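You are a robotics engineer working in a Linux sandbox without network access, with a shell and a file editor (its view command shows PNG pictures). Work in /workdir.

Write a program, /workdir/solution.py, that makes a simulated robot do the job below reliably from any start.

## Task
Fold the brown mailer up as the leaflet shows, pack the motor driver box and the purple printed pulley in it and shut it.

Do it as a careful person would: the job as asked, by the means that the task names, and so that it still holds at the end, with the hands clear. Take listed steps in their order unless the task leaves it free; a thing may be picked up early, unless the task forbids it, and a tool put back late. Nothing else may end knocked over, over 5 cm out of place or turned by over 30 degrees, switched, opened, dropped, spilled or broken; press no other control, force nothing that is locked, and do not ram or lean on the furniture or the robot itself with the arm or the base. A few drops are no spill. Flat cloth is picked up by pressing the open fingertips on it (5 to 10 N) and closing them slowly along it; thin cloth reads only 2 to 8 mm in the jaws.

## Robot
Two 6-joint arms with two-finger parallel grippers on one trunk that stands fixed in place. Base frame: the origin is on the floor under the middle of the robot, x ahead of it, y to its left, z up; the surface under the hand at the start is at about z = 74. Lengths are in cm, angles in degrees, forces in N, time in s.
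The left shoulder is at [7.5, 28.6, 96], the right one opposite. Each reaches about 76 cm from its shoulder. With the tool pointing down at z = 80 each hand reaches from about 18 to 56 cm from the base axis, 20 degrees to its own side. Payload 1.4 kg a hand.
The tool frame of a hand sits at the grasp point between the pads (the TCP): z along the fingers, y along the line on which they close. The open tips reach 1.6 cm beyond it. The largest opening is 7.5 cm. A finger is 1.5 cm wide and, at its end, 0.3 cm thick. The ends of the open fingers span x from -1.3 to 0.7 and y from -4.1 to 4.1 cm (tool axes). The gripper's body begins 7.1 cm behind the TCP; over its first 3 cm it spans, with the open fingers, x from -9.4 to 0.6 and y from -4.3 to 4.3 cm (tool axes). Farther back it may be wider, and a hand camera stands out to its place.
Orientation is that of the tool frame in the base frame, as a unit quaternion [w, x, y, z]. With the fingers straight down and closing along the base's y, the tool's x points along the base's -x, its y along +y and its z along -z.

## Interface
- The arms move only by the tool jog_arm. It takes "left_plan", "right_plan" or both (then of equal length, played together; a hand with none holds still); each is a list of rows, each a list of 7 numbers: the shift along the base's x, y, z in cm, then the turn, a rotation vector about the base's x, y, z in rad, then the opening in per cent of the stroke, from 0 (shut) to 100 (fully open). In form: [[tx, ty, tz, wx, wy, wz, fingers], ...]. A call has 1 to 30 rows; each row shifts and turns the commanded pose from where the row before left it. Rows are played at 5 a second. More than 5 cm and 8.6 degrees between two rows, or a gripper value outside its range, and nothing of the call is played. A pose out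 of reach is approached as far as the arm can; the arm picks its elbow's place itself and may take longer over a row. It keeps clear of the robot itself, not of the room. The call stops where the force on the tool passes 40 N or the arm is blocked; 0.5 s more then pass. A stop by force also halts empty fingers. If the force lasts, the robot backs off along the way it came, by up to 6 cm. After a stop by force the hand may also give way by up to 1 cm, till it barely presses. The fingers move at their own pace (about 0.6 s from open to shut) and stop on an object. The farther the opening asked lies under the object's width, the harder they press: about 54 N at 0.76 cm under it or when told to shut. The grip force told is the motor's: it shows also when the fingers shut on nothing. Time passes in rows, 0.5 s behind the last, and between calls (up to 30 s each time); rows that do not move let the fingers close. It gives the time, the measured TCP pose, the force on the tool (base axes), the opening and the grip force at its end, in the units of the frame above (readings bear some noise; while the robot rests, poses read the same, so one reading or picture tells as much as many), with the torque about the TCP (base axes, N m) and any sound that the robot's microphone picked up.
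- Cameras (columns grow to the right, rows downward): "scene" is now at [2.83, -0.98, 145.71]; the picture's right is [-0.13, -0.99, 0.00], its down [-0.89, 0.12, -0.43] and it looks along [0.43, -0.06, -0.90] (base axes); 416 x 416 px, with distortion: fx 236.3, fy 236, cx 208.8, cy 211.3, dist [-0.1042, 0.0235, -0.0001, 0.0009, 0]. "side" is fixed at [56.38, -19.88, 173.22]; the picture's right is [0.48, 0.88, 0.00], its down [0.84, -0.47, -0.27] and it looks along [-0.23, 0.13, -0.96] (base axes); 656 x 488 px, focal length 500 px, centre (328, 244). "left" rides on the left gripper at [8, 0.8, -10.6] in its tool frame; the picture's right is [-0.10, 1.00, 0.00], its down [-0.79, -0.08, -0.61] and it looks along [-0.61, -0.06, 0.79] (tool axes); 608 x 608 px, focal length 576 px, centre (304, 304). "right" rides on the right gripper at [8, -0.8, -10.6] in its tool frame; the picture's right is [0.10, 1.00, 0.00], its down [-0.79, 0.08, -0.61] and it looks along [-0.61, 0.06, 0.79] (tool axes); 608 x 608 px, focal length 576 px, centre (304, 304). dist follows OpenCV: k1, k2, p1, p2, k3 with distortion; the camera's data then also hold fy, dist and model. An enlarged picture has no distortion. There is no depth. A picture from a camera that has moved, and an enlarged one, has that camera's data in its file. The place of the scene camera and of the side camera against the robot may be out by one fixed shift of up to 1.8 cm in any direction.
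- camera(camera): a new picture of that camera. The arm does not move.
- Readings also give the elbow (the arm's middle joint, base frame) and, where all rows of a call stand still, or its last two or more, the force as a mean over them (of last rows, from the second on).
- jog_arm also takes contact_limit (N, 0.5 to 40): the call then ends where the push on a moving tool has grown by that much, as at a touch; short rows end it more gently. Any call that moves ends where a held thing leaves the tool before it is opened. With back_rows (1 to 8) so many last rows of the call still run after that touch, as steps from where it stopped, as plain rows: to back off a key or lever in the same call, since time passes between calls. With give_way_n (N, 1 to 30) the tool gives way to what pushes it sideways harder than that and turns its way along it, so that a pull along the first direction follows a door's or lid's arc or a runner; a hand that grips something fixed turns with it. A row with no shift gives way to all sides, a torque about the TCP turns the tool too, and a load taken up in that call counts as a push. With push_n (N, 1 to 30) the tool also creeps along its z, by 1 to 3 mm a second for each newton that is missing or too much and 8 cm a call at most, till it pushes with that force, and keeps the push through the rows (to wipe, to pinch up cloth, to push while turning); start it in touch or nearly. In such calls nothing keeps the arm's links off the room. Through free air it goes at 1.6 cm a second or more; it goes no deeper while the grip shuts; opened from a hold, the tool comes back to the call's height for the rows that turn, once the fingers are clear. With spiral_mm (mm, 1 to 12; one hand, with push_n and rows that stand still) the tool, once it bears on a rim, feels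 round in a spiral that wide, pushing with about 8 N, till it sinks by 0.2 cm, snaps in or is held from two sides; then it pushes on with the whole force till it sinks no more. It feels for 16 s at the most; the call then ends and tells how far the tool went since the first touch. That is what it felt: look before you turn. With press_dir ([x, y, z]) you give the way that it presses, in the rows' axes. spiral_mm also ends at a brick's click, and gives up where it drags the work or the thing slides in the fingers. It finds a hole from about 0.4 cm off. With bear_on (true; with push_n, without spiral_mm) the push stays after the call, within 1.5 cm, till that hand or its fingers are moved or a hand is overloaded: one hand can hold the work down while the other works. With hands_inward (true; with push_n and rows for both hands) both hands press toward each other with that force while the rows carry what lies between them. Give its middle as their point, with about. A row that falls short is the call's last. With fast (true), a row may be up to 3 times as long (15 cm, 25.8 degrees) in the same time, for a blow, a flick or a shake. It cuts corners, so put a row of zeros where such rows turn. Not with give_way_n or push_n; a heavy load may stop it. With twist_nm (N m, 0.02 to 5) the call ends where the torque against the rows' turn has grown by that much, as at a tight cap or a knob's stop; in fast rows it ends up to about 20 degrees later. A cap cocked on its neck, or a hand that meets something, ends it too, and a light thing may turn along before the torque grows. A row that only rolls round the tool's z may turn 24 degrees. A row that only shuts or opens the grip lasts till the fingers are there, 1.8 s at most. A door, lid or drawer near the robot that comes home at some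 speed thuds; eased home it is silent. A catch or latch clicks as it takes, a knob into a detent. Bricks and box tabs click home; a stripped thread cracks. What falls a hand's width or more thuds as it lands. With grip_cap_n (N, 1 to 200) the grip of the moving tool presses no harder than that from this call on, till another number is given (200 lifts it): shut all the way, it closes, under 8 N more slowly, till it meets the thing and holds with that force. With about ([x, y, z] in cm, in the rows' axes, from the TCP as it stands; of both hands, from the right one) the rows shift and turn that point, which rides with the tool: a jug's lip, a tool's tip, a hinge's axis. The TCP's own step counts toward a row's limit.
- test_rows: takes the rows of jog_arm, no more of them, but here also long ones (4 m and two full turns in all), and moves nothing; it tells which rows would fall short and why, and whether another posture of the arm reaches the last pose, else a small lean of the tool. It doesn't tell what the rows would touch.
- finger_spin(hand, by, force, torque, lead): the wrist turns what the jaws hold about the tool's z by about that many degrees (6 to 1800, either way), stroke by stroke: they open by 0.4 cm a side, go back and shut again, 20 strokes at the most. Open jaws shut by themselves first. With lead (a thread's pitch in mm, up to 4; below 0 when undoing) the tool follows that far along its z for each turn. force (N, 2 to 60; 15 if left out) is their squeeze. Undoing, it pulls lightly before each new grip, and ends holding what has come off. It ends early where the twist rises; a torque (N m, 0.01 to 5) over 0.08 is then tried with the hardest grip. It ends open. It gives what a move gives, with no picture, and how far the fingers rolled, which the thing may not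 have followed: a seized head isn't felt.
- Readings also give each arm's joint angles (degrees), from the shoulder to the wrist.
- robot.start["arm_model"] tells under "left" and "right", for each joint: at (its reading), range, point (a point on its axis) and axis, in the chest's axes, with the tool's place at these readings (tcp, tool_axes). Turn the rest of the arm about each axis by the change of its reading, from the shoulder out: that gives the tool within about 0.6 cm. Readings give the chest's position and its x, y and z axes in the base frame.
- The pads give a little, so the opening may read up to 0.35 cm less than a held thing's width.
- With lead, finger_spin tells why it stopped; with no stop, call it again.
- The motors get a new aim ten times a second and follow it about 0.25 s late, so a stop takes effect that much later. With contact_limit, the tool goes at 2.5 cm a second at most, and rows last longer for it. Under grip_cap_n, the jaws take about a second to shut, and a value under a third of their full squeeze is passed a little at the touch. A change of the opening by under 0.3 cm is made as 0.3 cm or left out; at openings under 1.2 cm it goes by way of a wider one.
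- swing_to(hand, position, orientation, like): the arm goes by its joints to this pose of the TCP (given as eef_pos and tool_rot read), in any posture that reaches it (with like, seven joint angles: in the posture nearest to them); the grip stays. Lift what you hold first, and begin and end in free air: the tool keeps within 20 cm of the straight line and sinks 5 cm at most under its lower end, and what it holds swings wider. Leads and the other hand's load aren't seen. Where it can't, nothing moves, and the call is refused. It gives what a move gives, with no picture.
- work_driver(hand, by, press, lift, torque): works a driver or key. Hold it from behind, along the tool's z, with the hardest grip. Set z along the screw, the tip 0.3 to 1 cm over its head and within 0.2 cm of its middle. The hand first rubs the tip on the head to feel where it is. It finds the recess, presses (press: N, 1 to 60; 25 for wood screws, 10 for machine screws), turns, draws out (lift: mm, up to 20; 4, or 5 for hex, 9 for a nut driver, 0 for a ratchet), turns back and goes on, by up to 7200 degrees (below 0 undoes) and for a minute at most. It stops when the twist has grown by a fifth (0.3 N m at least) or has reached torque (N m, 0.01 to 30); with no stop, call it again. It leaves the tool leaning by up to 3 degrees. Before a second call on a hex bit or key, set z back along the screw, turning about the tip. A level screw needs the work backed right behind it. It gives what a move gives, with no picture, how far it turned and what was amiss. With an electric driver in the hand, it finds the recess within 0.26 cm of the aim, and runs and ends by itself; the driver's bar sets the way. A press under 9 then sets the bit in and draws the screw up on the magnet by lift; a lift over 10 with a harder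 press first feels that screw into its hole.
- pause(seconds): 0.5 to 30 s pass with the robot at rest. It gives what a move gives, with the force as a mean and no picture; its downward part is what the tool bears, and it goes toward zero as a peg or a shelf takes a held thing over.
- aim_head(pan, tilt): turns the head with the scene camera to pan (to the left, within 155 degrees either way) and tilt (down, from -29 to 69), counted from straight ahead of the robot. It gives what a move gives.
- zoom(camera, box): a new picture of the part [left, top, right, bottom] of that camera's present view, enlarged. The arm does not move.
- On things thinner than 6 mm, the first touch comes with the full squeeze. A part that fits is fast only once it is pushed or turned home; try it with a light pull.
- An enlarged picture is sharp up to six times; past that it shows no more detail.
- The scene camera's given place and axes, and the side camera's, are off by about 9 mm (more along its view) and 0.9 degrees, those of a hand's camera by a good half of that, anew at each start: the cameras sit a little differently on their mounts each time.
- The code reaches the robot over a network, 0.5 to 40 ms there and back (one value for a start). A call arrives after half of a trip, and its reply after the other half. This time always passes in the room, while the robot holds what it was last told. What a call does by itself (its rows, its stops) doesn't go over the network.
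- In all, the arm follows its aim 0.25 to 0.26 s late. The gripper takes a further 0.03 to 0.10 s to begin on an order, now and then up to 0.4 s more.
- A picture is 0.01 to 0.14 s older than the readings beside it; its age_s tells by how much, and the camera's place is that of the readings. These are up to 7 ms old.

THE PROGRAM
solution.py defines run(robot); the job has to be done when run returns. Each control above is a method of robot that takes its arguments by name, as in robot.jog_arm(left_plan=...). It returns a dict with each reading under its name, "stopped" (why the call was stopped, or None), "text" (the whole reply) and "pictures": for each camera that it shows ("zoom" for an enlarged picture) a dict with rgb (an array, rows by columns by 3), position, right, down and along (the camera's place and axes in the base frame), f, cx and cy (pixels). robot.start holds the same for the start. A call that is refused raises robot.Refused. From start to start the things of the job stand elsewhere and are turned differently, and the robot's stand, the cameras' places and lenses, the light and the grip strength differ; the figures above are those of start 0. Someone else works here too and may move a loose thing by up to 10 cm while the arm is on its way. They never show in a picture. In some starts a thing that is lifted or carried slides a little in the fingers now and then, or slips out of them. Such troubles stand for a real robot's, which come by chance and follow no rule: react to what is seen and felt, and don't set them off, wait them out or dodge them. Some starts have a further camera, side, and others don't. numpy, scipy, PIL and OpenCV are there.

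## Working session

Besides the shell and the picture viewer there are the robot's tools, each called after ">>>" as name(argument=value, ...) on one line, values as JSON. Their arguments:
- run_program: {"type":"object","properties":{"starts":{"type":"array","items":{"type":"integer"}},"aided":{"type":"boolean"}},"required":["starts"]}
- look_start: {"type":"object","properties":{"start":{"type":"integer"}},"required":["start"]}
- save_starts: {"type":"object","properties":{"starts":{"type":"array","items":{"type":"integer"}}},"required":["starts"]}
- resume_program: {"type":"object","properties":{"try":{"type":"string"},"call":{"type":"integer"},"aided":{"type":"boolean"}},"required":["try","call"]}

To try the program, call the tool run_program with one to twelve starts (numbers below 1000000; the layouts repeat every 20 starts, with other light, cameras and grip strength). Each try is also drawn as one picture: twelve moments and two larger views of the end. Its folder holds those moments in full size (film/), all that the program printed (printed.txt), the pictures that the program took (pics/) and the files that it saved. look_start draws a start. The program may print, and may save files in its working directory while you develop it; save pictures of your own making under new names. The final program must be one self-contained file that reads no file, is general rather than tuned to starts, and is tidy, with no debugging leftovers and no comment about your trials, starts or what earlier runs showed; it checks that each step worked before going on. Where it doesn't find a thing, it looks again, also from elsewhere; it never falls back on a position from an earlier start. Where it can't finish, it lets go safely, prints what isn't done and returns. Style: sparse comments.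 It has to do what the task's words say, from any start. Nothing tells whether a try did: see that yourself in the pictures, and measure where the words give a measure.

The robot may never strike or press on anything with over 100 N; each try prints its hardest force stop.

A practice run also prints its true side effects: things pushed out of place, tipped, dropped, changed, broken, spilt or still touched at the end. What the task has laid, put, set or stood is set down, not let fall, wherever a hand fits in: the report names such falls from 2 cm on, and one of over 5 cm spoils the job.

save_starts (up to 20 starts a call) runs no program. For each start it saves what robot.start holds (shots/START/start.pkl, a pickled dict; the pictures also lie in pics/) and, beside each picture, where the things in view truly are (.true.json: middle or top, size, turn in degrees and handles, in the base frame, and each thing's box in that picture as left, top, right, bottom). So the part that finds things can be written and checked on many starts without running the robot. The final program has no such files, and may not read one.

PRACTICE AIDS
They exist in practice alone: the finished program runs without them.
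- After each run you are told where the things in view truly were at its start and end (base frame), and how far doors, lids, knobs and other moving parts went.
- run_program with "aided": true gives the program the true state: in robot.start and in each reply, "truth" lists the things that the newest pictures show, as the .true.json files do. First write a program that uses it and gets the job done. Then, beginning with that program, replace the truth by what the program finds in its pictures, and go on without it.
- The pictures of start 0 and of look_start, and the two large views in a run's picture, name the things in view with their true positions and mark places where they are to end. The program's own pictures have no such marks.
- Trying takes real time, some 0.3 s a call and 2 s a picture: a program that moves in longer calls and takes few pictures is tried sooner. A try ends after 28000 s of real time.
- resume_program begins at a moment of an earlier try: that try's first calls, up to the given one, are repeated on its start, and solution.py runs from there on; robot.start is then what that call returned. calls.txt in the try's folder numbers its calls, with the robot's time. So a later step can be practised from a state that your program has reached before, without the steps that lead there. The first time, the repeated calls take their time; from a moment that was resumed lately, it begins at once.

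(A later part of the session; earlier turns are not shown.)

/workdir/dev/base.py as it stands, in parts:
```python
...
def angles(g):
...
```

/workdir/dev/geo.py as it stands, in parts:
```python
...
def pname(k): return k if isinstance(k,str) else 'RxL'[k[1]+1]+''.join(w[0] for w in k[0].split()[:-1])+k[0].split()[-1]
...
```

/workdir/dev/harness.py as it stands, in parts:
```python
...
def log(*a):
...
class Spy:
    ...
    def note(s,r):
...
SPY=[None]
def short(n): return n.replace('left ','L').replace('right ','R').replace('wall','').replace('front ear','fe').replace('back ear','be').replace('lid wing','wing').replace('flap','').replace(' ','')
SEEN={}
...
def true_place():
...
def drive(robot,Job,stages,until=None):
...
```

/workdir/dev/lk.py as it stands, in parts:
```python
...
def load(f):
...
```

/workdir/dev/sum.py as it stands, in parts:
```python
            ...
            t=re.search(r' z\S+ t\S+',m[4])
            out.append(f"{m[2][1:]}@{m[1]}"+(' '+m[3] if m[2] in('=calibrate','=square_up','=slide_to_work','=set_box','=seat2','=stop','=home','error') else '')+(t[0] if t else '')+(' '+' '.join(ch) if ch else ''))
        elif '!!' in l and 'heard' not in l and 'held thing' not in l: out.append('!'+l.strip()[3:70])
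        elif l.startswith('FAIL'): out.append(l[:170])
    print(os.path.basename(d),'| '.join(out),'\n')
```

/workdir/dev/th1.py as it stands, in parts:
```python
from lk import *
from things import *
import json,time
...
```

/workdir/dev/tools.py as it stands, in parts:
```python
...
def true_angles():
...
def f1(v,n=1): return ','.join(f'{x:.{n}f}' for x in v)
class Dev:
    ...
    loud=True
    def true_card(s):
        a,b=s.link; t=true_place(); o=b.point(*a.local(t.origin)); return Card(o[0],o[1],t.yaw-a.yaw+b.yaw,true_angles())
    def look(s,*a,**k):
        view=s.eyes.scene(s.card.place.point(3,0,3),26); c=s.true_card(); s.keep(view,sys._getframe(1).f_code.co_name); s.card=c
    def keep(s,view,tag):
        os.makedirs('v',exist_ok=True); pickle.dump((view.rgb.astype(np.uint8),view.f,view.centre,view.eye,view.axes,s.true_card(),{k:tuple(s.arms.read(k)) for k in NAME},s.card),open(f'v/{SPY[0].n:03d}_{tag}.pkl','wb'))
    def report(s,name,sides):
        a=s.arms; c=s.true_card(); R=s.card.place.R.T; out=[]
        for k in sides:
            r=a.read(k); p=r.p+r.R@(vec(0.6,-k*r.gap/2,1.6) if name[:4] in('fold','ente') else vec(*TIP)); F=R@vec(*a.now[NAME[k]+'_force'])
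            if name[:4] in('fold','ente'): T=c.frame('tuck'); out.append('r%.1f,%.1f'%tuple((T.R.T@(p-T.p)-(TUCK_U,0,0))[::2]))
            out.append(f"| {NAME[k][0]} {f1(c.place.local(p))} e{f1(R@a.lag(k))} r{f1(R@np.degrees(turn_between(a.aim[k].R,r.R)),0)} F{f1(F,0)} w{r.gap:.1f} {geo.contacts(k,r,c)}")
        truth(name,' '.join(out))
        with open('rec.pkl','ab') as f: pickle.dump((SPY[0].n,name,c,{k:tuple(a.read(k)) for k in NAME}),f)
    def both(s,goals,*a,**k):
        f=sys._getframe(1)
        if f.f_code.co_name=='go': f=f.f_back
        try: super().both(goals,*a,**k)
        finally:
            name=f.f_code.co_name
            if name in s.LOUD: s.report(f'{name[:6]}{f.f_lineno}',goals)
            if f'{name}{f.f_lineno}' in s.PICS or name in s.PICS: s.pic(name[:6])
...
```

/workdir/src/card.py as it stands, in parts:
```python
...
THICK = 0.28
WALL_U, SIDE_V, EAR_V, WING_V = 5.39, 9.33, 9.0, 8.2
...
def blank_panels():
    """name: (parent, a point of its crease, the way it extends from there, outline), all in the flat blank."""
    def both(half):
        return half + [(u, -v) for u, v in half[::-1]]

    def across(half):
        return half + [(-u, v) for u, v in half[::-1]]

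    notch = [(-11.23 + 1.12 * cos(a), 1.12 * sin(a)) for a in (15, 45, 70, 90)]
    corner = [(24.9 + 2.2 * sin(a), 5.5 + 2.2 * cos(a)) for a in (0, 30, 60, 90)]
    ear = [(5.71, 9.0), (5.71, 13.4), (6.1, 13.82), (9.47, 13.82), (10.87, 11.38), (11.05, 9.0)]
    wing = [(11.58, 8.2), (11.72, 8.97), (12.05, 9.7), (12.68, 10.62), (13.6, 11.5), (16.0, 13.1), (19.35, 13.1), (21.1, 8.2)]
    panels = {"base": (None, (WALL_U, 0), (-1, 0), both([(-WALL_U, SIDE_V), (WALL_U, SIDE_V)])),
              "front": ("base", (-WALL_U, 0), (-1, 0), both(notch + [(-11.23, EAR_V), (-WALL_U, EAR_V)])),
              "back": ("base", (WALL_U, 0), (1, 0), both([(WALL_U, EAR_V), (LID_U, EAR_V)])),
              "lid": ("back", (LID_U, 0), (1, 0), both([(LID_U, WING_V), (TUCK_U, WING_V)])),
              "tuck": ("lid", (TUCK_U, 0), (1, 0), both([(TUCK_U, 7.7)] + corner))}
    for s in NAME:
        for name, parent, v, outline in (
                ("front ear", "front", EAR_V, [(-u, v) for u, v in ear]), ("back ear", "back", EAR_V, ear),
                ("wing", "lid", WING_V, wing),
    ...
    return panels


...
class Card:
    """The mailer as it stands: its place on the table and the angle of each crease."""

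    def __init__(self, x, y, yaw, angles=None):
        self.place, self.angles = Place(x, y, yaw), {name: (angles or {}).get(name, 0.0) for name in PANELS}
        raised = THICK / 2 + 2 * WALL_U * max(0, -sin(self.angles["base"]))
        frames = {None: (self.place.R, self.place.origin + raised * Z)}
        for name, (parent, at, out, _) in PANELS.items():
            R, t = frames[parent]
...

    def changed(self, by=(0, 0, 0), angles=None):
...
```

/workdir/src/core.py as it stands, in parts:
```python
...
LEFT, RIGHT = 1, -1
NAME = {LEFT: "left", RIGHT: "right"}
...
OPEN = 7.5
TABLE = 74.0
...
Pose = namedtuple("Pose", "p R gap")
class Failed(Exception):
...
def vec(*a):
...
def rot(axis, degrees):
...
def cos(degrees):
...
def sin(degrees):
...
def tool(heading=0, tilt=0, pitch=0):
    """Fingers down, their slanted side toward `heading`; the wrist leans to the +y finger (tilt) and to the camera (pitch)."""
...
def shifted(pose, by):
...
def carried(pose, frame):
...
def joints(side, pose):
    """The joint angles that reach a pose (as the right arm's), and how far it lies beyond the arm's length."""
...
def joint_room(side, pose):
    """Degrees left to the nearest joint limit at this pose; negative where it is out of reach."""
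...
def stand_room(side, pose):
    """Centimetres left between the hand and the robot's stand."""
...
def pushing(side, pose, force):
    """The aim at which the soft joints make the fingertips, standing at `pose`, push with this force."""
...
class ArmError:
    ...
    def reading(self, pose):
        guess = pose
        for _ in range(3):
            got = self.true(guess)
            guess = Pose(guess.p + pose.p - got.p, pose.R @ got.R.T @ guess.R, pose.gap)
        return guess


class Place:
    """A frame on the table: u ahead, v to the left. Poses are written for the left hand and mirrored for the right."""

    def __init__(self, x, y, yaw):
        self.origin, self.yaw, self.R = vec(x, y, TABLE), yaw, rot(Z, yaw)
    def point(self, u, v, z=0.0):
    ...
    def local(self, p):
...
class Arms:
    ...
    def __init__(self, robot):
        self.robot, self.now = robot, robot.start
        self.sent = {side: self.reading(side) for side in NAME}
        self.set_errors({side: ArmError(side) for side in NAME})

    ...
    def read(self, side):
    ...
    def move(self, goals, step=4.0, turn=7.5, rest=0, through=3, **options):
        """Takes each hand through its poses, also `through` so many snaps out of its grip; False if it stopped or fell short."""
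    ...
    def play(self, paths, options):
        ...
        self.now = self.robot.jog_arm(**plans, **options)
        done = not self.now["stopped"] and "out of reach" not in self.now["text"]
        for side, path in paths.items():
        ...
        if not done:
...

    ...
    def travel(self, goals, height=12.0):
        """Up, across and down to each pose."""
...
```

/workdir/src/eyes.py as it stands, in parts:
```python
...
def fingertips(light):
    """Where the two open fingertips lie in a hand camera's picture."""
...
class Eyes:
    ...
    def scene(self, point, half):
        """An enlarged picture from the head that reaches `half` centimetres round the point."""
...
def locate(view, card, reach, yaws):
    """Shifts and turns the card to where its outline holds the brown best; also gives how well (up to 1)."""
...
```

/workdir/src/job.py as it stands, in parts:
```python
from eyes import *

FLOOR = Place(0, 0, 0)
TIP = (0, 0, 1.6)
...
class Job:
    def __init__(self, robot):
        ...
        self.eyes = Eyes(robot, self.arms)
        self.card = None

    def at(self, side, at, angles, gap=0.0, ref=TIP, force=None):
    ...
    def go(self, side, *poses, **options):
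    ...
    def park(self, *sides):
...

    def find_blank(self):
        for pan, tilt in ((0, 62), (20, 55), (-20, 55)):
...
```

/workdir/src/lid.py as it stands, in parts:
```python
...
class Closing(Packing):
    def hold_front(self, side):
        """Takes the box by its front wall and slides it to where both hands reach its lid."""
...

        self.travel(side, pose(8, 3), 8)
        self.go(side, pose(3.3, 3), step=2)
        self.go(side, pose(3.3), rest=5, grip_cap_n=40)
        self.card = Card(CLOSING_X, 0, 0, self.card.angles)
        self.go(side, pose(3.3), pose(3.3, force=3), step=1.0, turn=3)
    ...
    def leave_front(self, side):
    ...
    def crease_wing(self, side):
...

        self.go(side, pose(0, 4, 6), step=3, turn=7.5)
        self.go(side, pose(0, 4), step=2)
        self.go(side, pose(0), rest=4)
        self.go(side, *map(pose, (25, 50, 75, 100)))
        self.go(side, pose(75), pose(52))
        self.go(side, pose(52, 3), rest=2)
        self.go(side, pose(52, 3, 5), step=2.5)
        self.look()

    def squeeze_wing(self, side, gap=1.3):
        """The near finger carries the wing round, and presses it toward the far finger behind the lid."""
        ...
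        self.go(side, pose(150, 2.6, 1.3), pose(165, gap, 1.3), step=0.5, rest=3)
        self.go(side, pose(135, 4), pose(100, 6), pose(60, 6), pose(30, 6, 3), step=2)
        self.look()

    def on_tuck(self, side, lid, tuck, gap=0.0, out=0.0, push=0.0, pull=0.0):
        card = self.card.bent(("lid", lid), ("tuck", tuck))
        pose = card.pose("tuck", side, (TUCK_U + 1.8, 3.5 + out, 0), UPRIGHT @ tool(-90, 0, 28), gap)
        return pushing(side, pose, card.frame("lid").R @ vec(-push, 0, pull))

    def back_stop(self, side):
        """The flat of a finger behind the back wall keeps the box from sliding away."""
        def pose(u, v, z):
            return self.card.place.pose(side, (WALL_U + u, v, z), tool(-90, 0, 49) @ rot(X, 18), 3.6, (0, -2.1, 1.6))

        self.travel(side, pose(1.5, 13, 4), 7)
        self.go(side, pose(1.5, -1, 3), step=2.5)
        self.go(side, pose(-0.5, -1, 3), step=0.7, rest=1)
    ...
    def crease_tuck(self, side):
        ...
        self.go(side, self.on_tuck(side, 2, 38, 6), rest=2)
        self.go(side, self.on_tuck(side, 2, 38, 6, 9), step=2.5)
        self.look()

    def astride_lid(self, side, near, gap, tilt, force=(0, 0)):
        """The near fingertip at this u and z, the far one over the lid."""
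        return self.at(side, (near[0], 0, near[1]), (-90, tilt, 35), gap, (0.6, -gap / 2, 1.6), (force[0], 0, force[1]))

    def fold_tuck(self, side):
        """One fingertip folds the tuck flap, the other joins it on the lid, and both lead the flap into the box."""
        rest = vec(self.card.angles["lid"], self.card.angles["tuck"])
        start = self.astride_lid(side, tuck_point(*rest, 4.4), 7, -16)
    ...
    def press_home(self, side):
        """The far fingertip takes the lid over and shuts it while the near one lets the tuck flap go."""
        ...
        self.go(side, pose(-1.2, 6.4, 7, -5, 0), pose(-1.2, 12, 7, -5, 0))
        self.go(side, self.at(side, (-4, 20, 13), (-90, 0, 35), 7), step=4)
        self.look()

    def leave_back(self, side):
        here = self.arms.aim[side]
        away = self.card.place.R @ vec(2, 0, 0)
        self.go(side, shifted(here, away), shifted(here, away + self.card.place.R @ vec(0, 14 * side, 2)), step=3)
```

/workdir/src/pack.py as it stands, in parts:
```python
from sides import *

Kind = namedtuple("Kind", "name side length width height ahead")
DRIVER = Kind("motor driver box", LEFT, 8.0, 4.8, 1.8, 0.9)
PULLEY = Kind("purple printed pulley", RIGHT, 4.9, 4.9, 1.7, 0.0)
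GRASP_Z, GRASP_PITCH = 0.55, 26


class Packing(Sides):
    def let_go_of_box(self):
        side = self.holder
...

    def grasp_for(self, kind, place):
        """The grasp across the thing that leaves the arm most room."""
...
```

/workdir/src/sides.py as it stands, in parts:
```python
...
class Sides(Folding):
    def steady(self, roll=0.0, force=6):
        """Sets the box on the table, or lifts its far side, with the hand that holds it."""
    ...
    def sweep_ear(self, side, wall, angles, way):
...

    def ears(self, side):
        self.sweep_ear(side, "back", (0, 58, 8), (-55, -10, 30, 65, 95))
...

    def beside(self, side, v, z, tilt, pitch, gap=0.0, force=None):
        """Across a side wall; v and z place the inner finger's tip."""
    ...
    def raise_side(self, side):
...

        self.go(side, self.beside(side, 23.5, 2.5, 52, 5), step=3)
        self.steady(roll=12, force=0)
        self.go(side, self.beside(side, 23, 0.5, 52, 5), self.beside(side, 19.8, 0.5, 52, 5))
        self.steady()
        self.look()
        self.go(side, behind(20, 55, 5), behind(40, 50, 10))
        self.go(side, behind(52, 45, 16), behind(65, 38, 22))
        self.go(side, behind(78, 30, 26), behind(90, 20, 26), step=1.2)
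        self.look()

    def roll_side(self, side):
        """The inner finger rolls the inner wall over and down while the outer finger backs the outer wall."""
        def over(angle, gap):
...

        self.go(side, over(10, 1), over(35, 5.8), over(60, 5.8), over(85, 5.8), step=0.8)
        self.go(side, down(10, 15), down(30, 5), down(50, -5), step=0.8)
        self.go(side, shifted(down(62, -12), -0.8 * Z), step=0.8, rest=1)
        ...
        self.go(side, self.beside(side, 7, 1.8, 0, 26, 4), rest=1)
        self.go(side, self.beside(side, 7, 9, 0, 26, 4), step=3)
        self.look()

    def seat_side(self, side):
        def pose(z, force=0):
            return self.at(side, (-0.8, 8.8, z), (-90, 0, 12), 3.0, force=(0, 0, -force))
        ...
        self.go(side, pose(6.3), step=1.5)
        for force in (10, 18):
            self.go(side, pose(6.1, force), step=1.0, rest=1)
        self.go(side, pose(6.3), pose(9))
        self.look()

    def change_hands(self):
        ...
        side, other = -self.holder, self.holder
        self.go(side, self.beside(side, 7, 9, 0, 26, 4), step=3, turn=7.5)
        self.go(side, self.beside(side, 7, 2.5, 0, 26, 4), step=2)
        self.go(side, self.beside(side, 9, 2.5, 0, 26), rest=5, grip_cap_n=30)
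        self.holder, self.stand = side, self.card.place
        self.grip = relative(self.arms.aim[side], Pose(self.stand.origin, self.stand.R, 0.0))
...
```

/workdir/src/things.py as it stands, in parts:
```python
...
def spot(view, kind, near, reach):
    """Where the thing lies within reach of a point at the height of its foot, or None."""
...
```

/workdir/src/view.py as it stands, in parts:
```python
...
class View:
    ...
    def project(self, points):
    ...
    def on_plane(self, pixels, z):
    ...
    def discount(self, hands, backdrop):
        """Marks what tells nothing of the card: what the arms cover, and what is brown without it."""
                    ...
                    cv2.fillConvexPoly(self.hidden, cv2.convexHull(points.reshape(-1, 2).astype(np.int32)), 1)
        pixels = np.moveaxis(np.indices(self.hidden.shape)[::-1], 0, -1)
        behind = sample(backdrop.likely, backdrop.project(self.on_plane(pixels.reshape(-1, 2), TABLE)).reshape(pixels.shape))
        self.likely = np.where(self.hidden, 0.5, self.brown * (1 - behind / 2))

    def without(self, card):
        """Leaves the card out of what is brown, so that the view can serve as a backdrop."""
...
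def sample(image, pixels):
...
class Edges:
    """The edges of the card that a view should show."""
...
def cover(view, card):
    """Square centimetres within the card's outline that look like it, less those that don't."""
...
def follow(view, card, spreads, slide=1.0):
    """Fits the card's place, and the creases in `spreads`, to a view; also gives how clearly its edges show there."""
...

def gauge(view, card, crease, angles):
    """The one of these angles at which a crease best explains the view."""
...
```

```bash
cd /workdir; python3 - <<'E'
def sub(p,*pairs):
    p='/workdir/src/'+p; s=open(p).read()
    for a,b in pairs:
        assert a in s,(p,a); s=s.replace(a,b)
    open(p,'w').write(s)
sub('card.py',('"back": ("base", (WALL_U, 0)','"back": (None, (WALL_U, 0)'),
 ('''        raised = THICK / 2 + 2 * WALL_U * max(0, -sin(self.angles["base"]))
        frames = {None: (self.place.R, self.place.origin + raised * Z)}''','''        frames = {None: (self.place.R, self.place.origin + THICK / 2 * Z)}'''),
 ('''its place on the table and the angle of each crease."""''','''its place, the slope of the base and the back wall, and the angle of each other crease."""'''))
s=open('/workdir/src/view.py').read(); s=s[:s.index('def gauge(')]+'''def gauge(view, card, crease):
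    """The angle at which a crease best explains the view; where little shows, the one it has."""
    def rating(by):
        bent = card.changed(angles={crease: card.angles[crease] + by})
        return cover(view, bent) + 1.5 * (Edges(view, bent).find(0.2) - 0.6).sum() - 2 * min((by / 8) ** 2, 2)

    lowest = -36 if "ear" in crease[0] else -4
    return card.angles[crease] + max((by for by in range(-132, 100, 4) if lowest <= card.angles[crease] + by < 110), key=rating)
'''
open('/workdir/src/view.py','w').write(s)
sub('view.py',('''        pixels = np.moveaxis(np.indices(self.hidden.shape)[::-1], 0, -1)
        behind = sample(backdrop.likely, backdrop.project(self.on_plane(pixels.reshape(-1, 2), TABLE)).reshape(pixels.shape))
''','''        pixels = np.moveaxis(np.indices(self.hidden.shape)[::-1], 0, -1)
        on_table = self.on_plane(pixels.reshape(-1, 2), TABLE)
        behind = sample(backdrop.likely, backdrop.project(on_table).reshape(pixels.shape)) if backdrop else 0
'''))
sub('core.py',('''        self.robot, self.now = robot, robot.start
''','''        self.robot, self.now, self.clicks = robot, robot.start, 0
'''),('''        done = not self.now["stopped"]''','''        self.clicks += "".join(re.findall("heard:.*", self.now["text"])).count("click")
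        done = not self.now["stopped"]'''))
sub('job.py',('from eyes import *','from things import *'),
('''        self.card = None
''','''        self.card = self.backdrop = self.lane = self.lead = self.holder = self.load = None
'''),
('''    def find_blank(self):''','''    def pinches_card(self, side):
        return 0.1 < self.arms.read(side).gap < 1

    def picture(self, point, half):
        view = self.eyes.scene(point, half)
        view.discount({side: self.arms.read(side) for side in NAME}, self.backdrop)
        return view

    def look(self, *worked):
        """Finds the mailer anew and measures the `worked` creases, each given with the angle expected; gives these angles."""
        expected = self.card.bent(*worked)
        loose = dict.fromkeys(("back", "lid") if expected.angles["back"] else (), 3)
        spreads = {**loose, **{crease: 5 for crease, _ in worked}}
        for half in (26, 38, 48):
            view = self.picture(expected.place.point(3, 0, 3), half)
            card = expected if half == 26 else locate(view, expected, half - 24, range(-45, 46, 3))[0]
            card = follow(view, card, loose)[0]
            for crease, angle in worked:
                card = card.bent((crease, gauge(view, card.bent((crease, angle)), crease)))
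            card, quality = follow(view, card, spreads)
            if quality > 0.62:
                self.card, self.quality = card, quality
                return [card.angles[crease] for crease, _ in worked]
        raise Failed("the mailer is not to be seen as it should stand")

    def stayed(self):
        """Looks whether the mailer still is where it was last seen."""
        before = self.card.place
        self.look()
        return np.linalg.norm(self.card.place.origin - before.origin) < 2.5 and abs(self.card.place.yaw - before.yaw) < 8

    def approach(self, side, pose, height=12.0):
        """Travels to the pose on the mailer that `pose` gives, and again if the mailer has moved meanwhile."""
        for _ in range(3):
            self.travel(side, pose(), height)
            if self.stayed():
                return
        raise Failed("the mailer keeps moving")

    def find(self, kind):
        near = vec(42, 14 * kind.side, TABLE)
        for side in (None, *NAME):
            place = spot(self.picture(near, 48), kind, near, 45)
            if place:
                return spot(self.picture(place.origin, 11), kind, place.origin, 4) or place
            if side:
                self.travel(side, FLOOR.pose(side, (33, 28, 26), tool(), OPEN), 26)
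                place = spot(self.eyes.hand(side), kind, near, 45)
                self.park(side)
                if place:
                    return place
        raise Failed(f"the {kind.name} was not found")

    def choose_lane(self):
        """The mailer is folded midway between the two things; the hand on that side leads."""
        self.look()
        self.backdrop = self.picture(vec(46, 0, TABLE), 45).without(self.card)
        self.lane = np.clip(np.mean([self.find(kind).origin[1] for kind in (DRIVER, PULLEY)]), -8, 8)
        self.lead = LEFT if self.lane > 0 else RIGHT

    def find_blank(self):'''))
E
cat > src/fold.py <<'E'
from job import *

WORK_X = 33.5


class Folding(Job):
    def pressing(self, side, u, v, z=0.0, force=(0, 0, 0), gap=OPEN, place=None):
        return (place or self.card.place).pose(side, (u, v, THICK + z), tool(-90, 0, 35), gap, (0.6, 0, 1.6), force)

    def hold(self, side, u, v, force=16, gap=OPEN):
        """Presses the blank on the table with the open fingertips."""
        self.approach(side, lambda: self.pressing(side, u, v, 2, gap=gap), 8)
        self.go(side, self.pressing(side, u, v, gap=gap), self.pressing(side, u, v, 0, (0, 0, -force), gap), step=1.0)
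        self.look()

    def release(self, *sides):
        here = {side: self.arms.read(side)._replace(gap=self.arms.aim[side].gap) for side in sides}
        self.both({side: [pose, shifted(pose, 4 * Z)] for side, pose in here.items()})

    def lies_square(self):
        place = self.card.place
        return 23.4 < place.origin[0] < 31.3 and abs(place.origin[1] - self.lane) < 4 and abs(place.yaw) < 7

    def square_up(self):
        """Drags the blank under both hands till it lies straight and within reach."""
        for _ in range(5):
            if self.lies_square():
                return
            for side in NAME:
                self.hold(side, 6, 11, 10, 3.5)
            place = self.card.place
            goal = Place(np.clip(place.origin[0], 26, 28.8), self.lane, 0)
            way = goal.origin - place.origin
            paths = {side: [] for side in NAME}
            for side in NAME:
                pull = goal.point(6, 11 * side) - place.point(6, 11 * side)
                pull = 4 * pull / max(np.linalg.norm(pull), 2) * vec(1, side, 1)
                for k in (0.33, 0.67, 1):
                    on_way = Place(*(place.origin + k * way)[:2], (1 - k) * place.yaw)
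                    paths[side].append(self.pressing(side, 6, 11, 0, pull - 10 * Z, 3.5, on_way))
            self.both(paths, step=1.2, turn=3)
            self.card = self.card.changed((*way[:2], -place.yaw))
            self.release(*NAME)
            self.park()
            self.look()
        raise Failed("the blank could not be laid straight")

    def pry_wing(self, held):
        """Lifts the wing's edge off the table by the friction of one fingertip; False if that slipped."""
        side, ref = self.lead, (0, 2.25, 1.6)

        def poses(out, z, push=0.0, down=0):
            against = self.card.place.R @ vec(0, 0.45 * push * side, -24)
            return {side: self.at(side, (17.7, 13.1 + out, z), (0, 15, 0), 4.5, ref, (0, -push, -down)), -side: pushing(-side, held, against)}

        def slipped():
            return self.tip(side, ref)[1] < 8.8

        self.travel(side, poses(1.5, 2)[side], 6)
        self.both(poses(1.3, 0, 0, 4), step=0.6)
        self.both(poses(0, 0, 4, 6), step=0.6)
        self.both(poses(0, 0, 19, 3), step=0.6)
        start, z, height = self.tip(side, ref)[2], 1.0, 0.0
        for _ in range(7):
            if height > 2.6 or slipped():
                break
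            self.both(poses(0, z, np.interp(height, (1.3, 2.3), (19, 12))), step=0.4)
            height = self.tip(side, ref)[2] - start
            z += np.clip(0.6 * (2.8 - height), 0.3, 0.6)
        lifted = not slipped()
        self.both(poses(1.3, max(height, 2)), step=1.2)
        return lifted

    def on_wing(self, back, lid, wing, gap=0.0, steep=0.0, out=0.0, card=None):
        """The leading hand's grip on its wing when the creases stand at these angles."""
        card = (card or self.card).bent(("back", back), ("lid", lid), (("wing", self.lead), wing))
        return card.pose(("wing", self.lead), self.lead, (17.8, 10.8, 0), tool(0, 90, -steep), gap, (0, 0, out))

    def pinch_wing(self):
        def pose(v, z, gap, force=None):
            return self.at(self.lead, (17.8, v, z), (0, 42, 0), gap, (0, gap / 2 + 0.3, 1.6), force)

        self.travel(self.lead, pose(14.7, 2, 5), 4)
        self.go(self.lead, pose(14.4, 0.1, 5, (0, 0, -2)), pose(11.5, 0.1, 5, (0, -1, -1)), pose(9.6, 0.3, 4), step=0.8)
        self.go(self.lead, pose(9.4, 0.5, 2), pose(9.2, 0.6, 1), step=1.0, rest=2)
        self.go(self.lead, self.on_wing(0, 0, 48), rest=4)

    def take_wing(self):
        side = self.lead
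        for _ in range(5):
            self.square_up()
            self.hold(-side, 16.5, 5, 24)
            if self.lies_square():
                held = self.pressing(-side, 16.5, 5)
                if self.pry_wing(held) or self.pry_wing(held):
                    self.release(-side)
                    self.hold(-side, 2.8, 2, gap=2.5)
                    self.pinch_wing()
                    if self.pinches_card(side):
                        return
                    self.arms.grip(side, 4)
                self.go(side, self.at(side, (17.8, 17, 6), (0, 25, 0), 4), step=2.5)
            self.release(-side)
            self.look()
        raise Failed("the lid's wing could not be lifted")

    def slide_to_work(self):
        """Bends the lid and the back wall up by the wing, and draws the blank to where it is folded."""
        side = self.lead
        self.go(side, *(self.on_wing(back, 0, wing) for back, wing in ((15, 45), (30, 42), (48, 40))), self.on_wing(78, 0, 38, steep=22))
        self.go(side, self.on_wing(45, 0, 38, steep=10), step=2.5)
        self.release(-side)
        self.go(-side, self.pressing(-side, 3, 20, 8), step=4)
        start, goal = self.card, Card(WORK_X, self.lane, 0)
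        way = np.r_[(goal.place.origin - start.place.origin)[:2], -start.place.yaw]
        self.go(side, *(self.on_wing(45, 0, 38, steep=10, card=start.changed(way * k)) for k in (0.5, 1)), turn=4)
        self.card = goal.bent((("wing", side), 26))
        self.go(side, self.on_wing(33, 0, 28, steep=10))
        self.go(side, self.on_wing(33, 0, 28, 4, 10), rest=2)
        self.go(side, self.on_wing(33, 0, 28, 4, 10, 6), step=2.5)
        if self.look(("back", 30))[0] < 16 or np.linalg.norm(self.card.place.origin - goal.place.origin) > 4:
            raise Failed("the back wall did not come up with the wing")

    def press_back(self):
        """Pushes the back wall over and presses it far enough down to make it stand upright by itself."""
        side, rest = self.lead, self.card.angles["back"]

        def pose(angle, radius, v, behind, angles, force=0.0):
            at = (WALL_U + radius * cos(angle) + behind * sin(angle), v, THICK / 2 + radius * sin(angle) - behind * cos(angle))
            return self.at(side, at, angles, force=(0, 0, -force))

        rise = (rest, 18, 5.2, 3.5, (0, 50, 20)), (50, 18.3, 5.2, 2.5, (0, 50, 15)), (70, 18.5, 5.2, 1.5, (0, 48, 10))
        self.go(side, pose(rest, 18, 17, 3.5, (0, 50, 20)), step=4)
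        self.go(side, *(pose(*way) for way in rise if way[0] >= rest), pose(90, 18, 5.2, 0.7, (0, 45, 0)), step=2.5)
        self.go(side, pose(105, 16, 5, 0.5, (0, 40, 0)), pose(122, 13, 5, 0.3, (0, 38, 0)), step=2)
        self.go(side, pose(130, 11, 5, 0.2, (-45, 20, 15)), pose(134, 8, 4, 0.2, (-90, 0, 20)), pose(137, 5.4, 3, 0.2, (-90, 0, 20)), turn=7.5)
        for angle, force in ((145, 8), (151, 13), (155, 16), (157, 19), (158, 22), (159, 26), (160, 30)):
            self.go(side, pose(angle, 5.4, 3, 0.14, (-90, 0, 20), force), step=1.0, rest=1)
            u, _, z = self.tip(side)
            if np.degrees(np.arctan2(z - 0.2, u - WALL_U)) > 159:
                break
        self.go(side, pose(150, 5.4, 3, 0.14, (-90, 0, 20)), pose(135, 7, 4, 0.5, (-90, 0, 20)), pose(128, 11, 5, 0.5, (-45, 20, 15)),
                pose(115, 15, 5, 1, (0, 40, 0)), pose(95, 17, 5, 2, (0, 42, 0)), pose(80, 18, 5, 3, (0, 45, 0)), pose(80, 18, 17, 3, (0, 45, 0)),
                step=2.5, turn=7.5)

    def raise_back(self):
        side = self.lead
        for _ in range(3):
            self.hold(-side, 0, 19)
            self.press_back()
            self.release(-side)
            self.park(-side)
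            self.card = self.card.bent(*((("back ear", s), -29) for s in NAME), ("lid", 3))
            self.look(("back", 91))
            self.look(("lid", self.card.angles["lid"]), (("wing", side), 26))
            if self.card.angles["back"] + self.card.angles["lid"] / 2 > 78:
                return
        raise Failed("the back wall would not stand")

    def on_front(self, side, front, base=0.0, gap=0.0, out=0.0, aside=0.0, force=0.0):
        card = self.card.bent(("base", base), ("front", front))
        return pushing(side, card.pose("front", side, (-6.7, 5.6, -aside), rot(Y, -90) @ tool(-90, 0, 28), gap, (0, 0, 1.6 + out)), -force * Z)

    def raise_front(self):
        """The leading hand tips the blank back by its wing, so that the other can pinch the front wall and fold it."""
        side, other = self.lead, -self.lead
        for _ in range(3):
            back, lid, wing = (self.card.angles[crease] for crease in ("back", "lid", ("wing", side)))
            self.go(side, self.on_wing(back, lid, wing, 6, 45, 7), step=4)
            self.go(side, self.on_wing(back, lid, wing, 6, 45), step=2)
            self.go(side, self.on_wing(back, lid, wing, 0, 45), rest=4)
            if self.pinches_card(side):
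                break
            self.arms.grip(side, 6)
            self.go(side, self.on_wing(back, lid, wing, 6, 45, 7), step=3)
            self.look(("back", back), (("wing", side), wing))
        else:
            raise Failed("the upright lid could not be taken by its wing")

        def grip(back, wing=30.0, gap=0.0, out=0.0):
            return self.on_wing(back, lid - 3, wing, gap, 45, out)

        slope = back - 47
        self.go(side, grip(slope + 16, 35), step=2)
        for _ in range(5):
            self.go(side, grip(slope, 40), step=2, rest=3)
            self.card = self.card.bent(("back", slope), (("wing", side), 40))
            base, = self.look(("base", 32))
            if 27 < base < 42:
                self.travel(other, self.on_front(other, 65 - base, base, OPEN, 7, 1.2), 18)
                self.go(other, self.on_front(other, 65 - base, base, OPEN, 0, 1.2), step=2)
                self.go(other, self.on_front(other, 65 - base, base, 3, 0, 0.5), self.on_front(other, 65 - base, base), rest=4)
                if self.pinches_card(other):
                    break
                self.arms.grip(other, 3)
                self.go(other, self.on_front(other, 65 - base, base, 3, 7), step=3)
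            slope += np.clip(base - 34, -12, 12)
        else:
            raise Failed("the front wall could not be pinched")
        self.both({other: [self.on_front(other, 60, 18), self.on_front(other, 92)], side: [grip(slope + 16), grip(87)]}, turn=5)
        self.go(other, self.on_front(other, 89, force=6))
        self.card = self.card.bent(("base", 0), ("back", 84), ("front", 87), (("wing", side), 30), *((("back ear", s), -20) for s in NAME))
        self.look()
        self.go(side, grip(87, 0), grip(90, -20))
        self.go(side, grip(85, 0))
        self.go(side, grip(85, 0, 4), rest=2)
        self.go(side, grip(85, 0, 4, 7), step=3)
        self.card = self.card.bent((("wing", side), 0))
        if self.look(("front", 87))[0] < 65 or not self.pinches_card(other):
            raise Failed("the front wall is not held upright")
E
python3 - <<'E'
def sub(p,*pairs):
    p='/workdir/src/'+p; s=open(p).read()
    for a,b in pairs:
        assert a in s,(p,a); s=s.replace(a,b)
    open(p,'w').write(s)
s=open('/workdir/src/sides.py').read()
def block(a,b): return s[s.index(a):s.index(b)]
sub('sides.py',
(block('    def ears(self','    def beside('),'''    def fold_ears(self, side):
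        ears = ("back ear", side), ("front ear", side)
        for _ in range(3):
            back, front = (self.card.angles[ear] for ear in ears)
            if back < 25:
                self.sweep_ear(side, "back", (0, 58, 8), (-55, -10, 30, 65, 95))
            if back < 68:
                self.sweep_ear(side, "back", (-90, -28, 31), (25, 70, 105, 135, 170))
            if front < 68:
                self.sweep_ear(side, "front", (-90, 0, 35), (-25, 10, 45, 80, 110, 135, 166))
            self.go(side, self.at(side, (-1, 24, 9), (0, 45, 15)), step=4, turn=7.5)
            if min(self.look(*((ear, 82) for ear in ears))) >= 68:
                return
        raise Failed(f"the {NAME[side]} ears would not stay folded")

    def nudge_back(self, side):
        """Sets the back wall upright, or its ear would bar the side wall's roll."""
        def pose(u, v):
            return self.at(side, (u, v, 13), (0, 52, 2))

        for u in (4.6, 4.0, 3.4):
            self.go(side, pose(0, 20), pose(9.5, 19), pose(9.5, 6), step=3)
            self.go(side, pose(u, 6), step=1, rest=1)
            self.go(side, pose(9.5, 6), pose(9.5, 19), pose(0, 22), step=3)
            if self.look(("back", 90))[0] > 84:
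                return

'''),
('''        self.go(side, self.beside(side, 23.5, 2.5, 52, 5), step=3)
        self.steady(roll=12, force=0)
        self.go(side, self.beside(side, 23, 0.5, 52, 5), self.beside(side, 19.8, 0.5, 52, 5))
        self.steady()
        self.look()
        self.go(side, behind(20, 55, 5), behind(40, 50, 10))
        self.go(side, behind(52, 45, 16), behind(65, 38, 22))
        self.go(side, behind(78, 30, 26), behind(90, 20, 26), step=1.2)
        self.look()
''','''        for roll in (12, 16, 20):
            self.go(side, self.beside(side, 23.5, 2.5, 52, 5), step=3)
            self.steady(roll, 0)
            self.go(side, self.beside(side, 23, 0.5, 52, 5), self.beside(side, 19.8, 0.5, 52, 5))
            self.steady()
            if self.look((("outer", side), 5))[0] < 20:
                self.go(side, behind(20, 55, 5), behind(40, 50, 10))
            self.go(side, behind(52, 45, 16), behind(65, 38, 22))
            self.go(side, behind(78, 30, 26), behind(90, 20, 26), step=1.2)
            self.card = self.card.bent((("top", side), 7), (("inner", side), 6))
            if self.look((("outer", side), 80))[0] > 55:
                self.card = self.card.bent((("back ear", side), 89), (("front ear", side), 89))
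                return
            self.card = self.card.bent((("top", side), 0), (("inner", side), 0))
            self.go(side, self.beside(side, 23.5, 11, 40, 15), step=3)
        raise Failed(f"the {NAME[side]} side wall could not be raised")
'''),
('def roll_side(self, side):','def roll_side(self, side, again):'),
('''        self.go(side, over(10, 1), over(35, 5.8), over(60, 5.8), over(85, 5.8), step=0.8)
''','''        if again:
            self.go(side, self.beside(side, 15, 11, 20, 26, 5.8), self.beside(side, 15, 7, 20, 26, 5.8), step=3, turn=7.5)
            self.go(side, self.beside(side, 9.5, 7.6, 20, 26, 5.8), self.beside(side, 7, 7.2, 20, 26, 5.8), over(85, 5.8), step=0.8)
        else:
            self.go(side, over(10, 1), over(35, 5.8), over(60, 5.8), over(85, 5.8), step=0.8)
'''),
('''        self.go(side, self.beside(side, 7, 9, 0, 26, 4), step=3)
        self.look()

    def seat_side(self, side):
''','''        self.go(side, self.beside(side, 7, 9, 0, 26, 4), step=3)

    def seat_side(self, side, clicks):
        """Presses on the wall's top till both tabs have clicked into their slots."""
'''),
('''        for force in (10, 18):
            self.go(side, pose(6.1, force), step=1.0, rest=1)
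        self.go(side, pose(6.3), pose(9))
        self.look()
''','''        for force in (10, 18, 26):
            self.go(side, pose(6.1, force), step=1.0, rest=1)
            if self.arms.clicks >= clicks + 2:
                break
        self.go(side, pose(6.3), pose(9))

    def lock_side(self, side):
        clicks = self.arms.clicks
        for attempt in range(3):
            self.roll_side(side, attempt > 0)
            self.card = self.card.bent((("top", side), 80), (("inner", side), 99))
            outer, = self.look((("outer", side), 90))
            if self.arms.clicks < clicks + 2 and outer > 66:
                self.seat_side(side, clicks)
            if self.arms.clicks > clicks:
                self.card = self.card.bent((("outer", side), 90))
                return self.look()
        raise Failed(f"the {NAME[side]} side wall's tabs did not lock")
'''),
('''        self.go(side, self.beside(side, 7, 9, 0, 26, 4), step=3, turn=7.5)
        self.go(side, self.beside(side, 7, 2.5, 0, 26, 4), step=2)
        self.go(side, self.beside(side, 9, 2.5, 0, 26), rest=5, grip_cap_n=30)
''','''        self.go(side, self.beside(side, 7, 9, 0, 48, 4), step=3, turn=7.5)
        self.go(side, self.beside(side, 7, 3.2, 0, 48, 4), step=2)
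        self.go(side, self.beside(side, 9, 3.2, 0, 48), rest=5, grip_cap_n=30)
        if not 0.4 < self.arms.read(side).gap < 1.6:
            raise Failed("the finished side wall could not be gripped")
'''))
s=open('/workdir/src/pack.py').read()
s='''from sides import *

GRASP_Z, GRASP_PITCH, RESTING_U = 0.55, 26, 0.8


class Packing(Sides):
'''+block('    def let_go_of_box','    def grasp_for')+'''    def in_box(self, place):
        u, v, _ = self.card.place.local(place.origin)
        return abs(u) < WALL_U and abs(v) < SIDE_V

    def grasp_for(self, kind, place):
        """The grasp across the thing that leaves the arm most room."""
        side, options = kind.side, []
        yaws = np.arange(0, 360, 180 if kind is DRIVER else 15) + place.yaw
        if self.in_box(place):
            yaws = [max(yaws, key=lambda yaw: cos(yaw - self.card.place.yaw))]
        for yaw in yaws:
            gap = kind.width + 1.2 if self.in_box(place) else OPEN
            pose = Place(*place.origin[:2], yaw).pose(side, (-kind.ahead, 0, GRASP_Z), tool(0, 0, GRASP_PITCH), gap)
            room = min(joint_room(side, pose), joint_room(side, shifted(pose, 6 * Z)), 10 * stand_room(side, pose))
            options.append((min(room, 12) - 0.03 * abs(joints(side, pose)[0][5]), pose))
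        return max(options, key=lambda option: option[0])[1]

    def holds(self, kind):
        return abs(self.arms.read(kind.side).gap - kind.width) < 0.7

    def seat_in_hand(self, kind):
        """How far ahead of the fingertips the held thing is seen; None if it is not held."""
        hand = self.arms.read(kind.side)
        tip, ahead = hand.p + hand.R @ TIP, np.cross(hand.R[:, 1], Z)
        place = self.holds(kind) and spot(self.eyes.hand(kind.side), kind, tip - GRASP_Z * Z, 3)
        return (place.origin - tip) @ ahead if place else None

    def stand_by(self, side):
        self.travel(side, self.at(side, (-3, 22, 12), (0, 0, 20), OPEN), 11)

    def pick(self, kind, place):
        """Grips the thing and gives its seat in the hand; None if it was not there."""
        side, pose = kind.side, self.grasp_for(kind, place)
        self.travel(side, shifted(pose, 4 * Z), 10)
        seen = spot(self.eyes.hand(side), kind, place.origin, 4)
        if not seen or np.linalg.norm(seen.origin - place.origin) > 2.5:
            return None
        turn = (seen.yaw - place.yaw + 90) % 180 - 90
        pose = carried(shifted(pose, -place.origin), Pose(seen.origin, rot(Z, turn), 0.0))
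        self.go(side, shifted(pose, 3 * Z), pose, step=2)
        self.arms.grip(side, 0.0, rest=7, grip_cap_n=16)
        self.load = kind
        return self.seat_in_hand(kind)

    def set_down(self):
        """Lowers whatever the hand still holds to the table, and lets it go."""
        side, gap = self.load.side, self.load.width + 1.2
        hand = self.arms.aim[side]
        if self.holds(self.load):
            self.arms.move({side: shifted(hand, (TABLE + GRASP_Z - (hand.p + hand.R @ TIP)[2]) * Z)}, step=1.0)
        self.arms.grip(side, gap, grip_cap_n=200)
        self.load = None

    def carry(self, kind, seat, height):
        """Takes the held thing into the box, unless it slides or slips on the way."""
        side = kind.side

        def pose(u, v, z):
            return self.at(side, (u, v, GRASP_Z + z), (0, 0, GRASP_PITCH))

        def firm():
            now = self.seat_in_hand(kind)
            note("seat", seat, now)
            return now is not None and abs(now - seat) < 0.8

        hand, beside = self.arms.aim[side], pose(-1.5, 17, height)
        self.go(side, shifted(hand, height * Z), beside, step=3, turn=7.5)
        self.look()
        if not firm():
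            return
        u = RESTING_U - np.clip(seat, kind.ahead - 0.7, kind.ahead + 0.7)
        self.go(side, pose(-1.5, 16, 7.8), pose(u - 0.9, 3.5, 7.8), step=2.5)
        if kind is DRIVER and not firm():
            return self.go(side, pose(u - 0.9, 3.5, 9), pose(-1.5, 17, 9), step=2.5)
        self.go(side, pose(u - 0.4, 3.5, 2), step=2)
        self.go(side, pose(u, 3.5, 0.4), step=0.6)

    def lies_well(self, kind, place):
        """In the box, and the driver box clear of where the tuck flap goes."""
        ahead, turn = self.card.place.local(place.origin)[0], place.yaw - self.card.place.yaw
        note("lies", self.card.place.local(place.origin), turn)
        return self.in_box(place) and (kind is PULLEY or ahead - 4 * abs(cos(turn)) - 2.4 * abs(sin(turn)) > -4.6 and ahead < 2.2)

    def pack(self, kind):
        for _ in range(7):
            self.look()
            place = self.find(kind)
            if self.lies_well(kind, place):
                return
            seat = self.pick(kind, place)
            if seat is not None:
                self.carry(kind, seat, 7.8 if self.in_box(place) else 2.5)
            if self.load:
                self.set_down()
            self.stand_by(kind.side)
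        raise Failed(f"the {kind.name} could not be put in the mailer")
'''
open('/workdir/src/pack.py','w').write(s)
sub('pack.py',('''        self.travel(side, self.at(side, (-3, 22, 12), (0, 0, 20), OPEN), 11)
''','''        hand = self.arms.aim[side]
        self.go(side, shifted(hand, max(0, TABLE + 10 - hand.p[2]) * vec(-0.1, 0, 1)), step=3)
        self.go(side, self.at(side, (-3, 22, 12), (0, 0, 20), hand.gap), step=4, turn=7.5)
'''))
s=open('/workdir/src/lid.py').read()
sub('lid.py',
('''        self.travel(side, pose(8, 3), 8)
        self.go(side, pose(3.3, 3), step=2)
        self.go(side, pose(3.3), rest=5, grip_cap_n=40)
''','''        for _ in range(3):
            self.approach(side, lambda: pose(8, 3), 8)
            self.go(side, pose(7, 3), pose(3.3, 3), step=2)
            self.go(side, pose(3.3), rest=5, grip_cap_n=40)
            if self.pinches_card(side):
                break
            self.leave_front(side)
        else:
            raise Failed("the front wall could not be gripped")
'''),
('''        self.go(side, pose(0, 4, 6), step=3, turn=7.5)
        self.go(side, pose(0, 4), step=2)
        self.go(side, pose(0), rest=4)
        self.go(side, *map(pose, (25, 50, 75, 100)))
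''','''        start = self.card.angles[wing]
        self.go(side, pose(start, 4, 6), step=3, turn=7.5)
        self.go(side, pose(start, 4), step=2)
        self.go(side, pose(start), rest=4)
        self.go(side, *(pose(angle) for angle in (25, 50, 75, 100) if angle > start))
'''),
('''        self.go(side, pose(52, 3, 5), step=2.5)
        self.look()
''','''        self.go(side, pose(52, 3, 5), step=2.5)
        self.look((wing, 49))
'''),
('def squeeze_wing(self, side, gap=1.3):','def squeeze_wing(self, side, gap):'),
('''pose(30, 6, 3), step=2)
        self.look()
''','''pose(30, 6, 3), step=2)
        self.look((("wing", side), 88))

    def bend_wing(self, side):
        wing = "wing", side
        self.hold_front(-side)
        for gap in (1.3, 1.3, 1.0, 0.8):
            if self.card.angles[wing] < 32:
                self.crease_wing(side)
            if self.card.angles[wing] >= 32:
                self.squeeze_wing(side, gap)
            if self.card.angles[wing] > 78:
                return self.leave_front(-side)
        raise Failed(f"the lid's {NAME[side]} wing would not stay bent")
'''),
('''        self.travel(side, pose(1.5, 13, 4), 7)
''','''        self.approach(side, lambda: pose(1.5, 13, 4), 7)
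'''),
('''        self.go(side, self.on_tuck(side, 2, 38, 6, 9), step=2.5)
        self.look()
''','''        self.go(side, self.on_tuck(side, 2, 38, 6, 9), step=2.5)
        self.look(("tuck", 37))

    def bend_tuck(self, side):
        for _ in range(3):
            self.crease_tuck(side)
            if self.card.angles["tuck"] > 22:
                return
        raise Failed("the tuck flap would not stay bent")
'''),
('''(-90, 0, 35), 7), step=4)
        self.look()
''','''(-90, 0, 35), 7), step=4)

    def is_shut(self):
        self.card = self.card.bent(("back", 90), ("tuck", 88))
        if self.look(("lid", 90))[0] > 80:
            return True
        self.look(("tuck", 60), ("lid", self.card.angles["lid"]))
        return False

    def shut(self, side):
        for _ in range(4):
            self.fold_tuck(side)
            self.press_home(side)
            if self.is_shut():
                return
        raise Failed("the lid would not stay shut")
'''),
('''vec(0, 14 * side, 2)), step=3)''','''vec(0, 14 * side, 2)), step=3)
        self.travel(side, self.at(side, (0, 22, 12), (-45, 0, 20), here.gap))'''))
E
cat > dev/exp.py <<'E'
from tools import *
import pack, lid
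class Everything:
    def __contains__(s,n): return True
class Job(Dev,lid.Closing):
    LOUD=Everything(); PICS=()
    def ears1(s): s.fold_ears(s.lead)
    def nudge1(s): s.nudge_back(s.lead)
    def raise1(s): s.raise_side(s.lead)
    def lock1(s): s.lock_side(s.lead)
    def ears2(s):
        s.fold_ears(-s.lead)
        if s.card.angles['back']<84: s.nudge_back(-s.lead)
    def raise2(s): s.raise_side(-s.lead)
    def lock2(s): s.lock_side(-s.lead)
    def pack1(s): s.let_go_of_box(); s.pack(pack.DRIVER)
    def pack2(s): s.pack(pack.PULLEY)
    def wing1(s): s.bend_wing(-s.lead)
    def wing2(s): s.bend_wing(s.lead)
    def stop(s): s.back_stop(s.lead)
    def tuck(s): s.bend_tuck(-s.lead)
    def close(s): s.shut(-s.lead)
    def home(s): s.leave_back(s.lead); s.park(); log('SHUT',s.is_shut())
STAGES=['calibrate','choose_lane','square_up','take_wing','slide_to_work','raise_back','raise_front','set_box','ears1','nudge1','raise1','lock1','change_hands','ears2','raise2','lock2','pack1','pack2','wing1','wing2','stop','tuck','close','home']
E
python3 - <<'E'
p='/workdir/dev/tools.py'; s=open(p).read()
a=s.index('    def true_card'); b=s.index('    def report')
s=s[:a]+'''    def true_card(s):
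        a,b=s.link; t=true_place(); o=b.point(*a.local(t.origin)); A=true_angles(); tilt=SPY[0].T['brown mailer']['tilt']
        if tilt>14 and A.get('front',0)<70: A['base']=tilt; A['back']=A.get('back',0)-tilt; o=o-rot(Z,t.yaw)[:,0]*WALL_U*(1-cos(tilt))
        return Card(o[0],o[1],t.yaw-a.yaw+b.yaw,A)
    def picture(s,point,half):
        s.view=super().picture(point,half); s.half=half; return s.view
    def look(s,*a):
        f=sys._getframe(1)
        while f.f_code.co_name in('stayed','approach'): f=f.f_back
        tag=f.f_code.co_name; prior=s.card.bent(*a); s.quality=0
        try: return super().look(*a)
        finally:
            c=s.true_card(); v=s.view; os.makedirs('v',exist_ok=True); d=np.linalg.norm(c.place.origin-s.card.place.origin)
            pickle.dump((v.rgb.astype(np.uint8),v.f,v.centre,v.eye,v.axes,c,{k:tuple(s.arms.read(k)) for k in NAME},prior,s.card,a),open(f'v/{SPY[0].n:03d}_{tag}.pkl','wb'))
            off=[f'{geo.pname(k)}{s.card.angles[k]:.0f}/{x:.0f}' for k,x in c.angles.items() if abs(x-s.card.angles[k])>(6 if k in('back','lid','base','tuck') else 12)]
            odd=d>0.6 or s.quality<0.7 or s.half!=26
            log(f"{SPY[0].n} {'LOOK' if odd else 'look'} {tag} d{d:.1f} y{s.card.place.yaw-c.place.yaw:.0f} q{s.quality:.2f}",*(['wide'] if s.half!=26 else []),*off)
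    def find(s,kind):
        p=super().find(kind); t=SPY[0].T[kind.name]; a,b=s.link; o=b.point(*a.local(vec(*t['centre'])))
        log(f"{SPY[0].n} find {kind.name[:5]} {f1(p.origin[:2])} off{f1((p.origin-o)[:2])} y{(p.yaw-t['yaw']+a.yaw-b.yaw+90)%180-90:.0f}"); return p
'''+s[b:]
open(p,'w').write(s)
p='/workdir/dev/sum.py'; s=open(p).read()
s=s.replace("'=seat2'","'=lock2'").replace("elif l.startswith('FAIL')","elif ' LOOK ' in l: out.append(l[:70])\n        elif l.startswith(('FAIL','SHUT'))")
open(p,'w').write(s)
E
cat > solution.py <<'E'
import sys; sys.path[:0]=['/workdir/dev']
import harness, exp
def run(robot): harness.drive(robot, exp.Job, exp.STAGES)
E
cat dev/dry.py | head -30; cd dev; python3 -c "import exp"; python3 -m pyflakes ../src/*.py 2>/dev/null | grep -v "import \*\|may be undefined" | head
```

```text
"""dry run: ideal arms, reports least joint/stand room per call site over the layouts"""
import sys,builtins; sys.path[:0]=['/workdir/src','/workdir/dev']
builtins.note=lambda *a:None
from core import *
import card as C
np.set_printoptions(precision=1,suppress=True,linewidth=200)
LAY={0:(30,-4,-14,-8),1:(33,4,-18,5),2:(36,-10,0,-3.5),3:(31,7,-13,8),4:(25,11,-5,7),5:(36,8,24,8),6:(29,10,6,5),7:(36,7,0,7.5),8:(32,6,0,8),9:(37,-8,-8,-4.5),10:(23.6,-8.5,-3,-7),11:(37,-4,2,-5),12:(41,2,-20,2),13:(37,-3,15,-2.5),14:(40,1,17,6),15:(39,-10,0,-7.5),16:(35,6,21,6),17:(30,-13,2,-8),18:(32,-2,-29,-4.5),19:(34,-5,15,1.5)}
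WORST={}; TRACE=[]
class Robot:
    def __init__(s):
        s.P={k:Place(0,0,0).pose(k,(27,40,18),tool(),OPEN) for k in NAME}; s.start=s.reply(); s.t=0
    def reply(s):
        r={'stopped':None,'text':''}
        for k,p in s.P.items():
            x,y,z,w=Rotation.from_matrix(p.R).as_quat(); n=NAME[k]
            r.update({n+'_tool_rot':[w,x,y,z],n+'_eef_pos':p.p,n+'_width':max(p.gap,.1),n+'_force':[0,0,0],n+'_grip_force':0})
        return r
    def pause(s,**k): return s.reply()
    def jog_arm(s,**kw):
        f=sys._getframe(1); site=[]
        while f:
            if f.f_code.co_filename.split('/')[-1] not in('core.py','dry.py','job.py'): site.append(f'{f.f_code.co_name}{f.f_lineno}')
            f=f.f_back
        site='<'.join(site[:2]); s.t+=.5+.2*len(kw.get('left_plan') or kw.get('right_plan'))
        for k in NAME:
            for row in kw.get(NAME[k]+'_plan',[]):
                assert np.linalg.norm(row[:3])<5 and np.linalg.norm(row[3:6])<.15,row
                p=s.P[k]=Pose(s.P[k].p+row[:3],Rotation.from_rotvec(row[3:6]).as_matrix()@s.P[k].R,row[6]*.075)
                w=WORST.setdefault(site,[(99,),(99,),(99,)]); q=joints(k,p)[0]
                w[0]=min(w[0],(round(joint_room(k,p)),s.lay,k,tuple(q.round().astype(int).tolist()))); w[1]=min(w[1],(round(stand_room(k,p),1),s.lay))
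```

```bash
cd /workdir; python3 - <<'E'
p='/workdir/src/lid.py'; s=open(p).read()
a=s.index('        self.card = self.card.bent(("back", 90), ("tuck", 88))'); b=s.index('    def shut(')
s=s[:a]+'        return self.look(("lid", 90), ("tuck", 88))[0] > 80\n\n'+s[b:]
open(p,'w').write(s)
E
```

```text
(no output)
```

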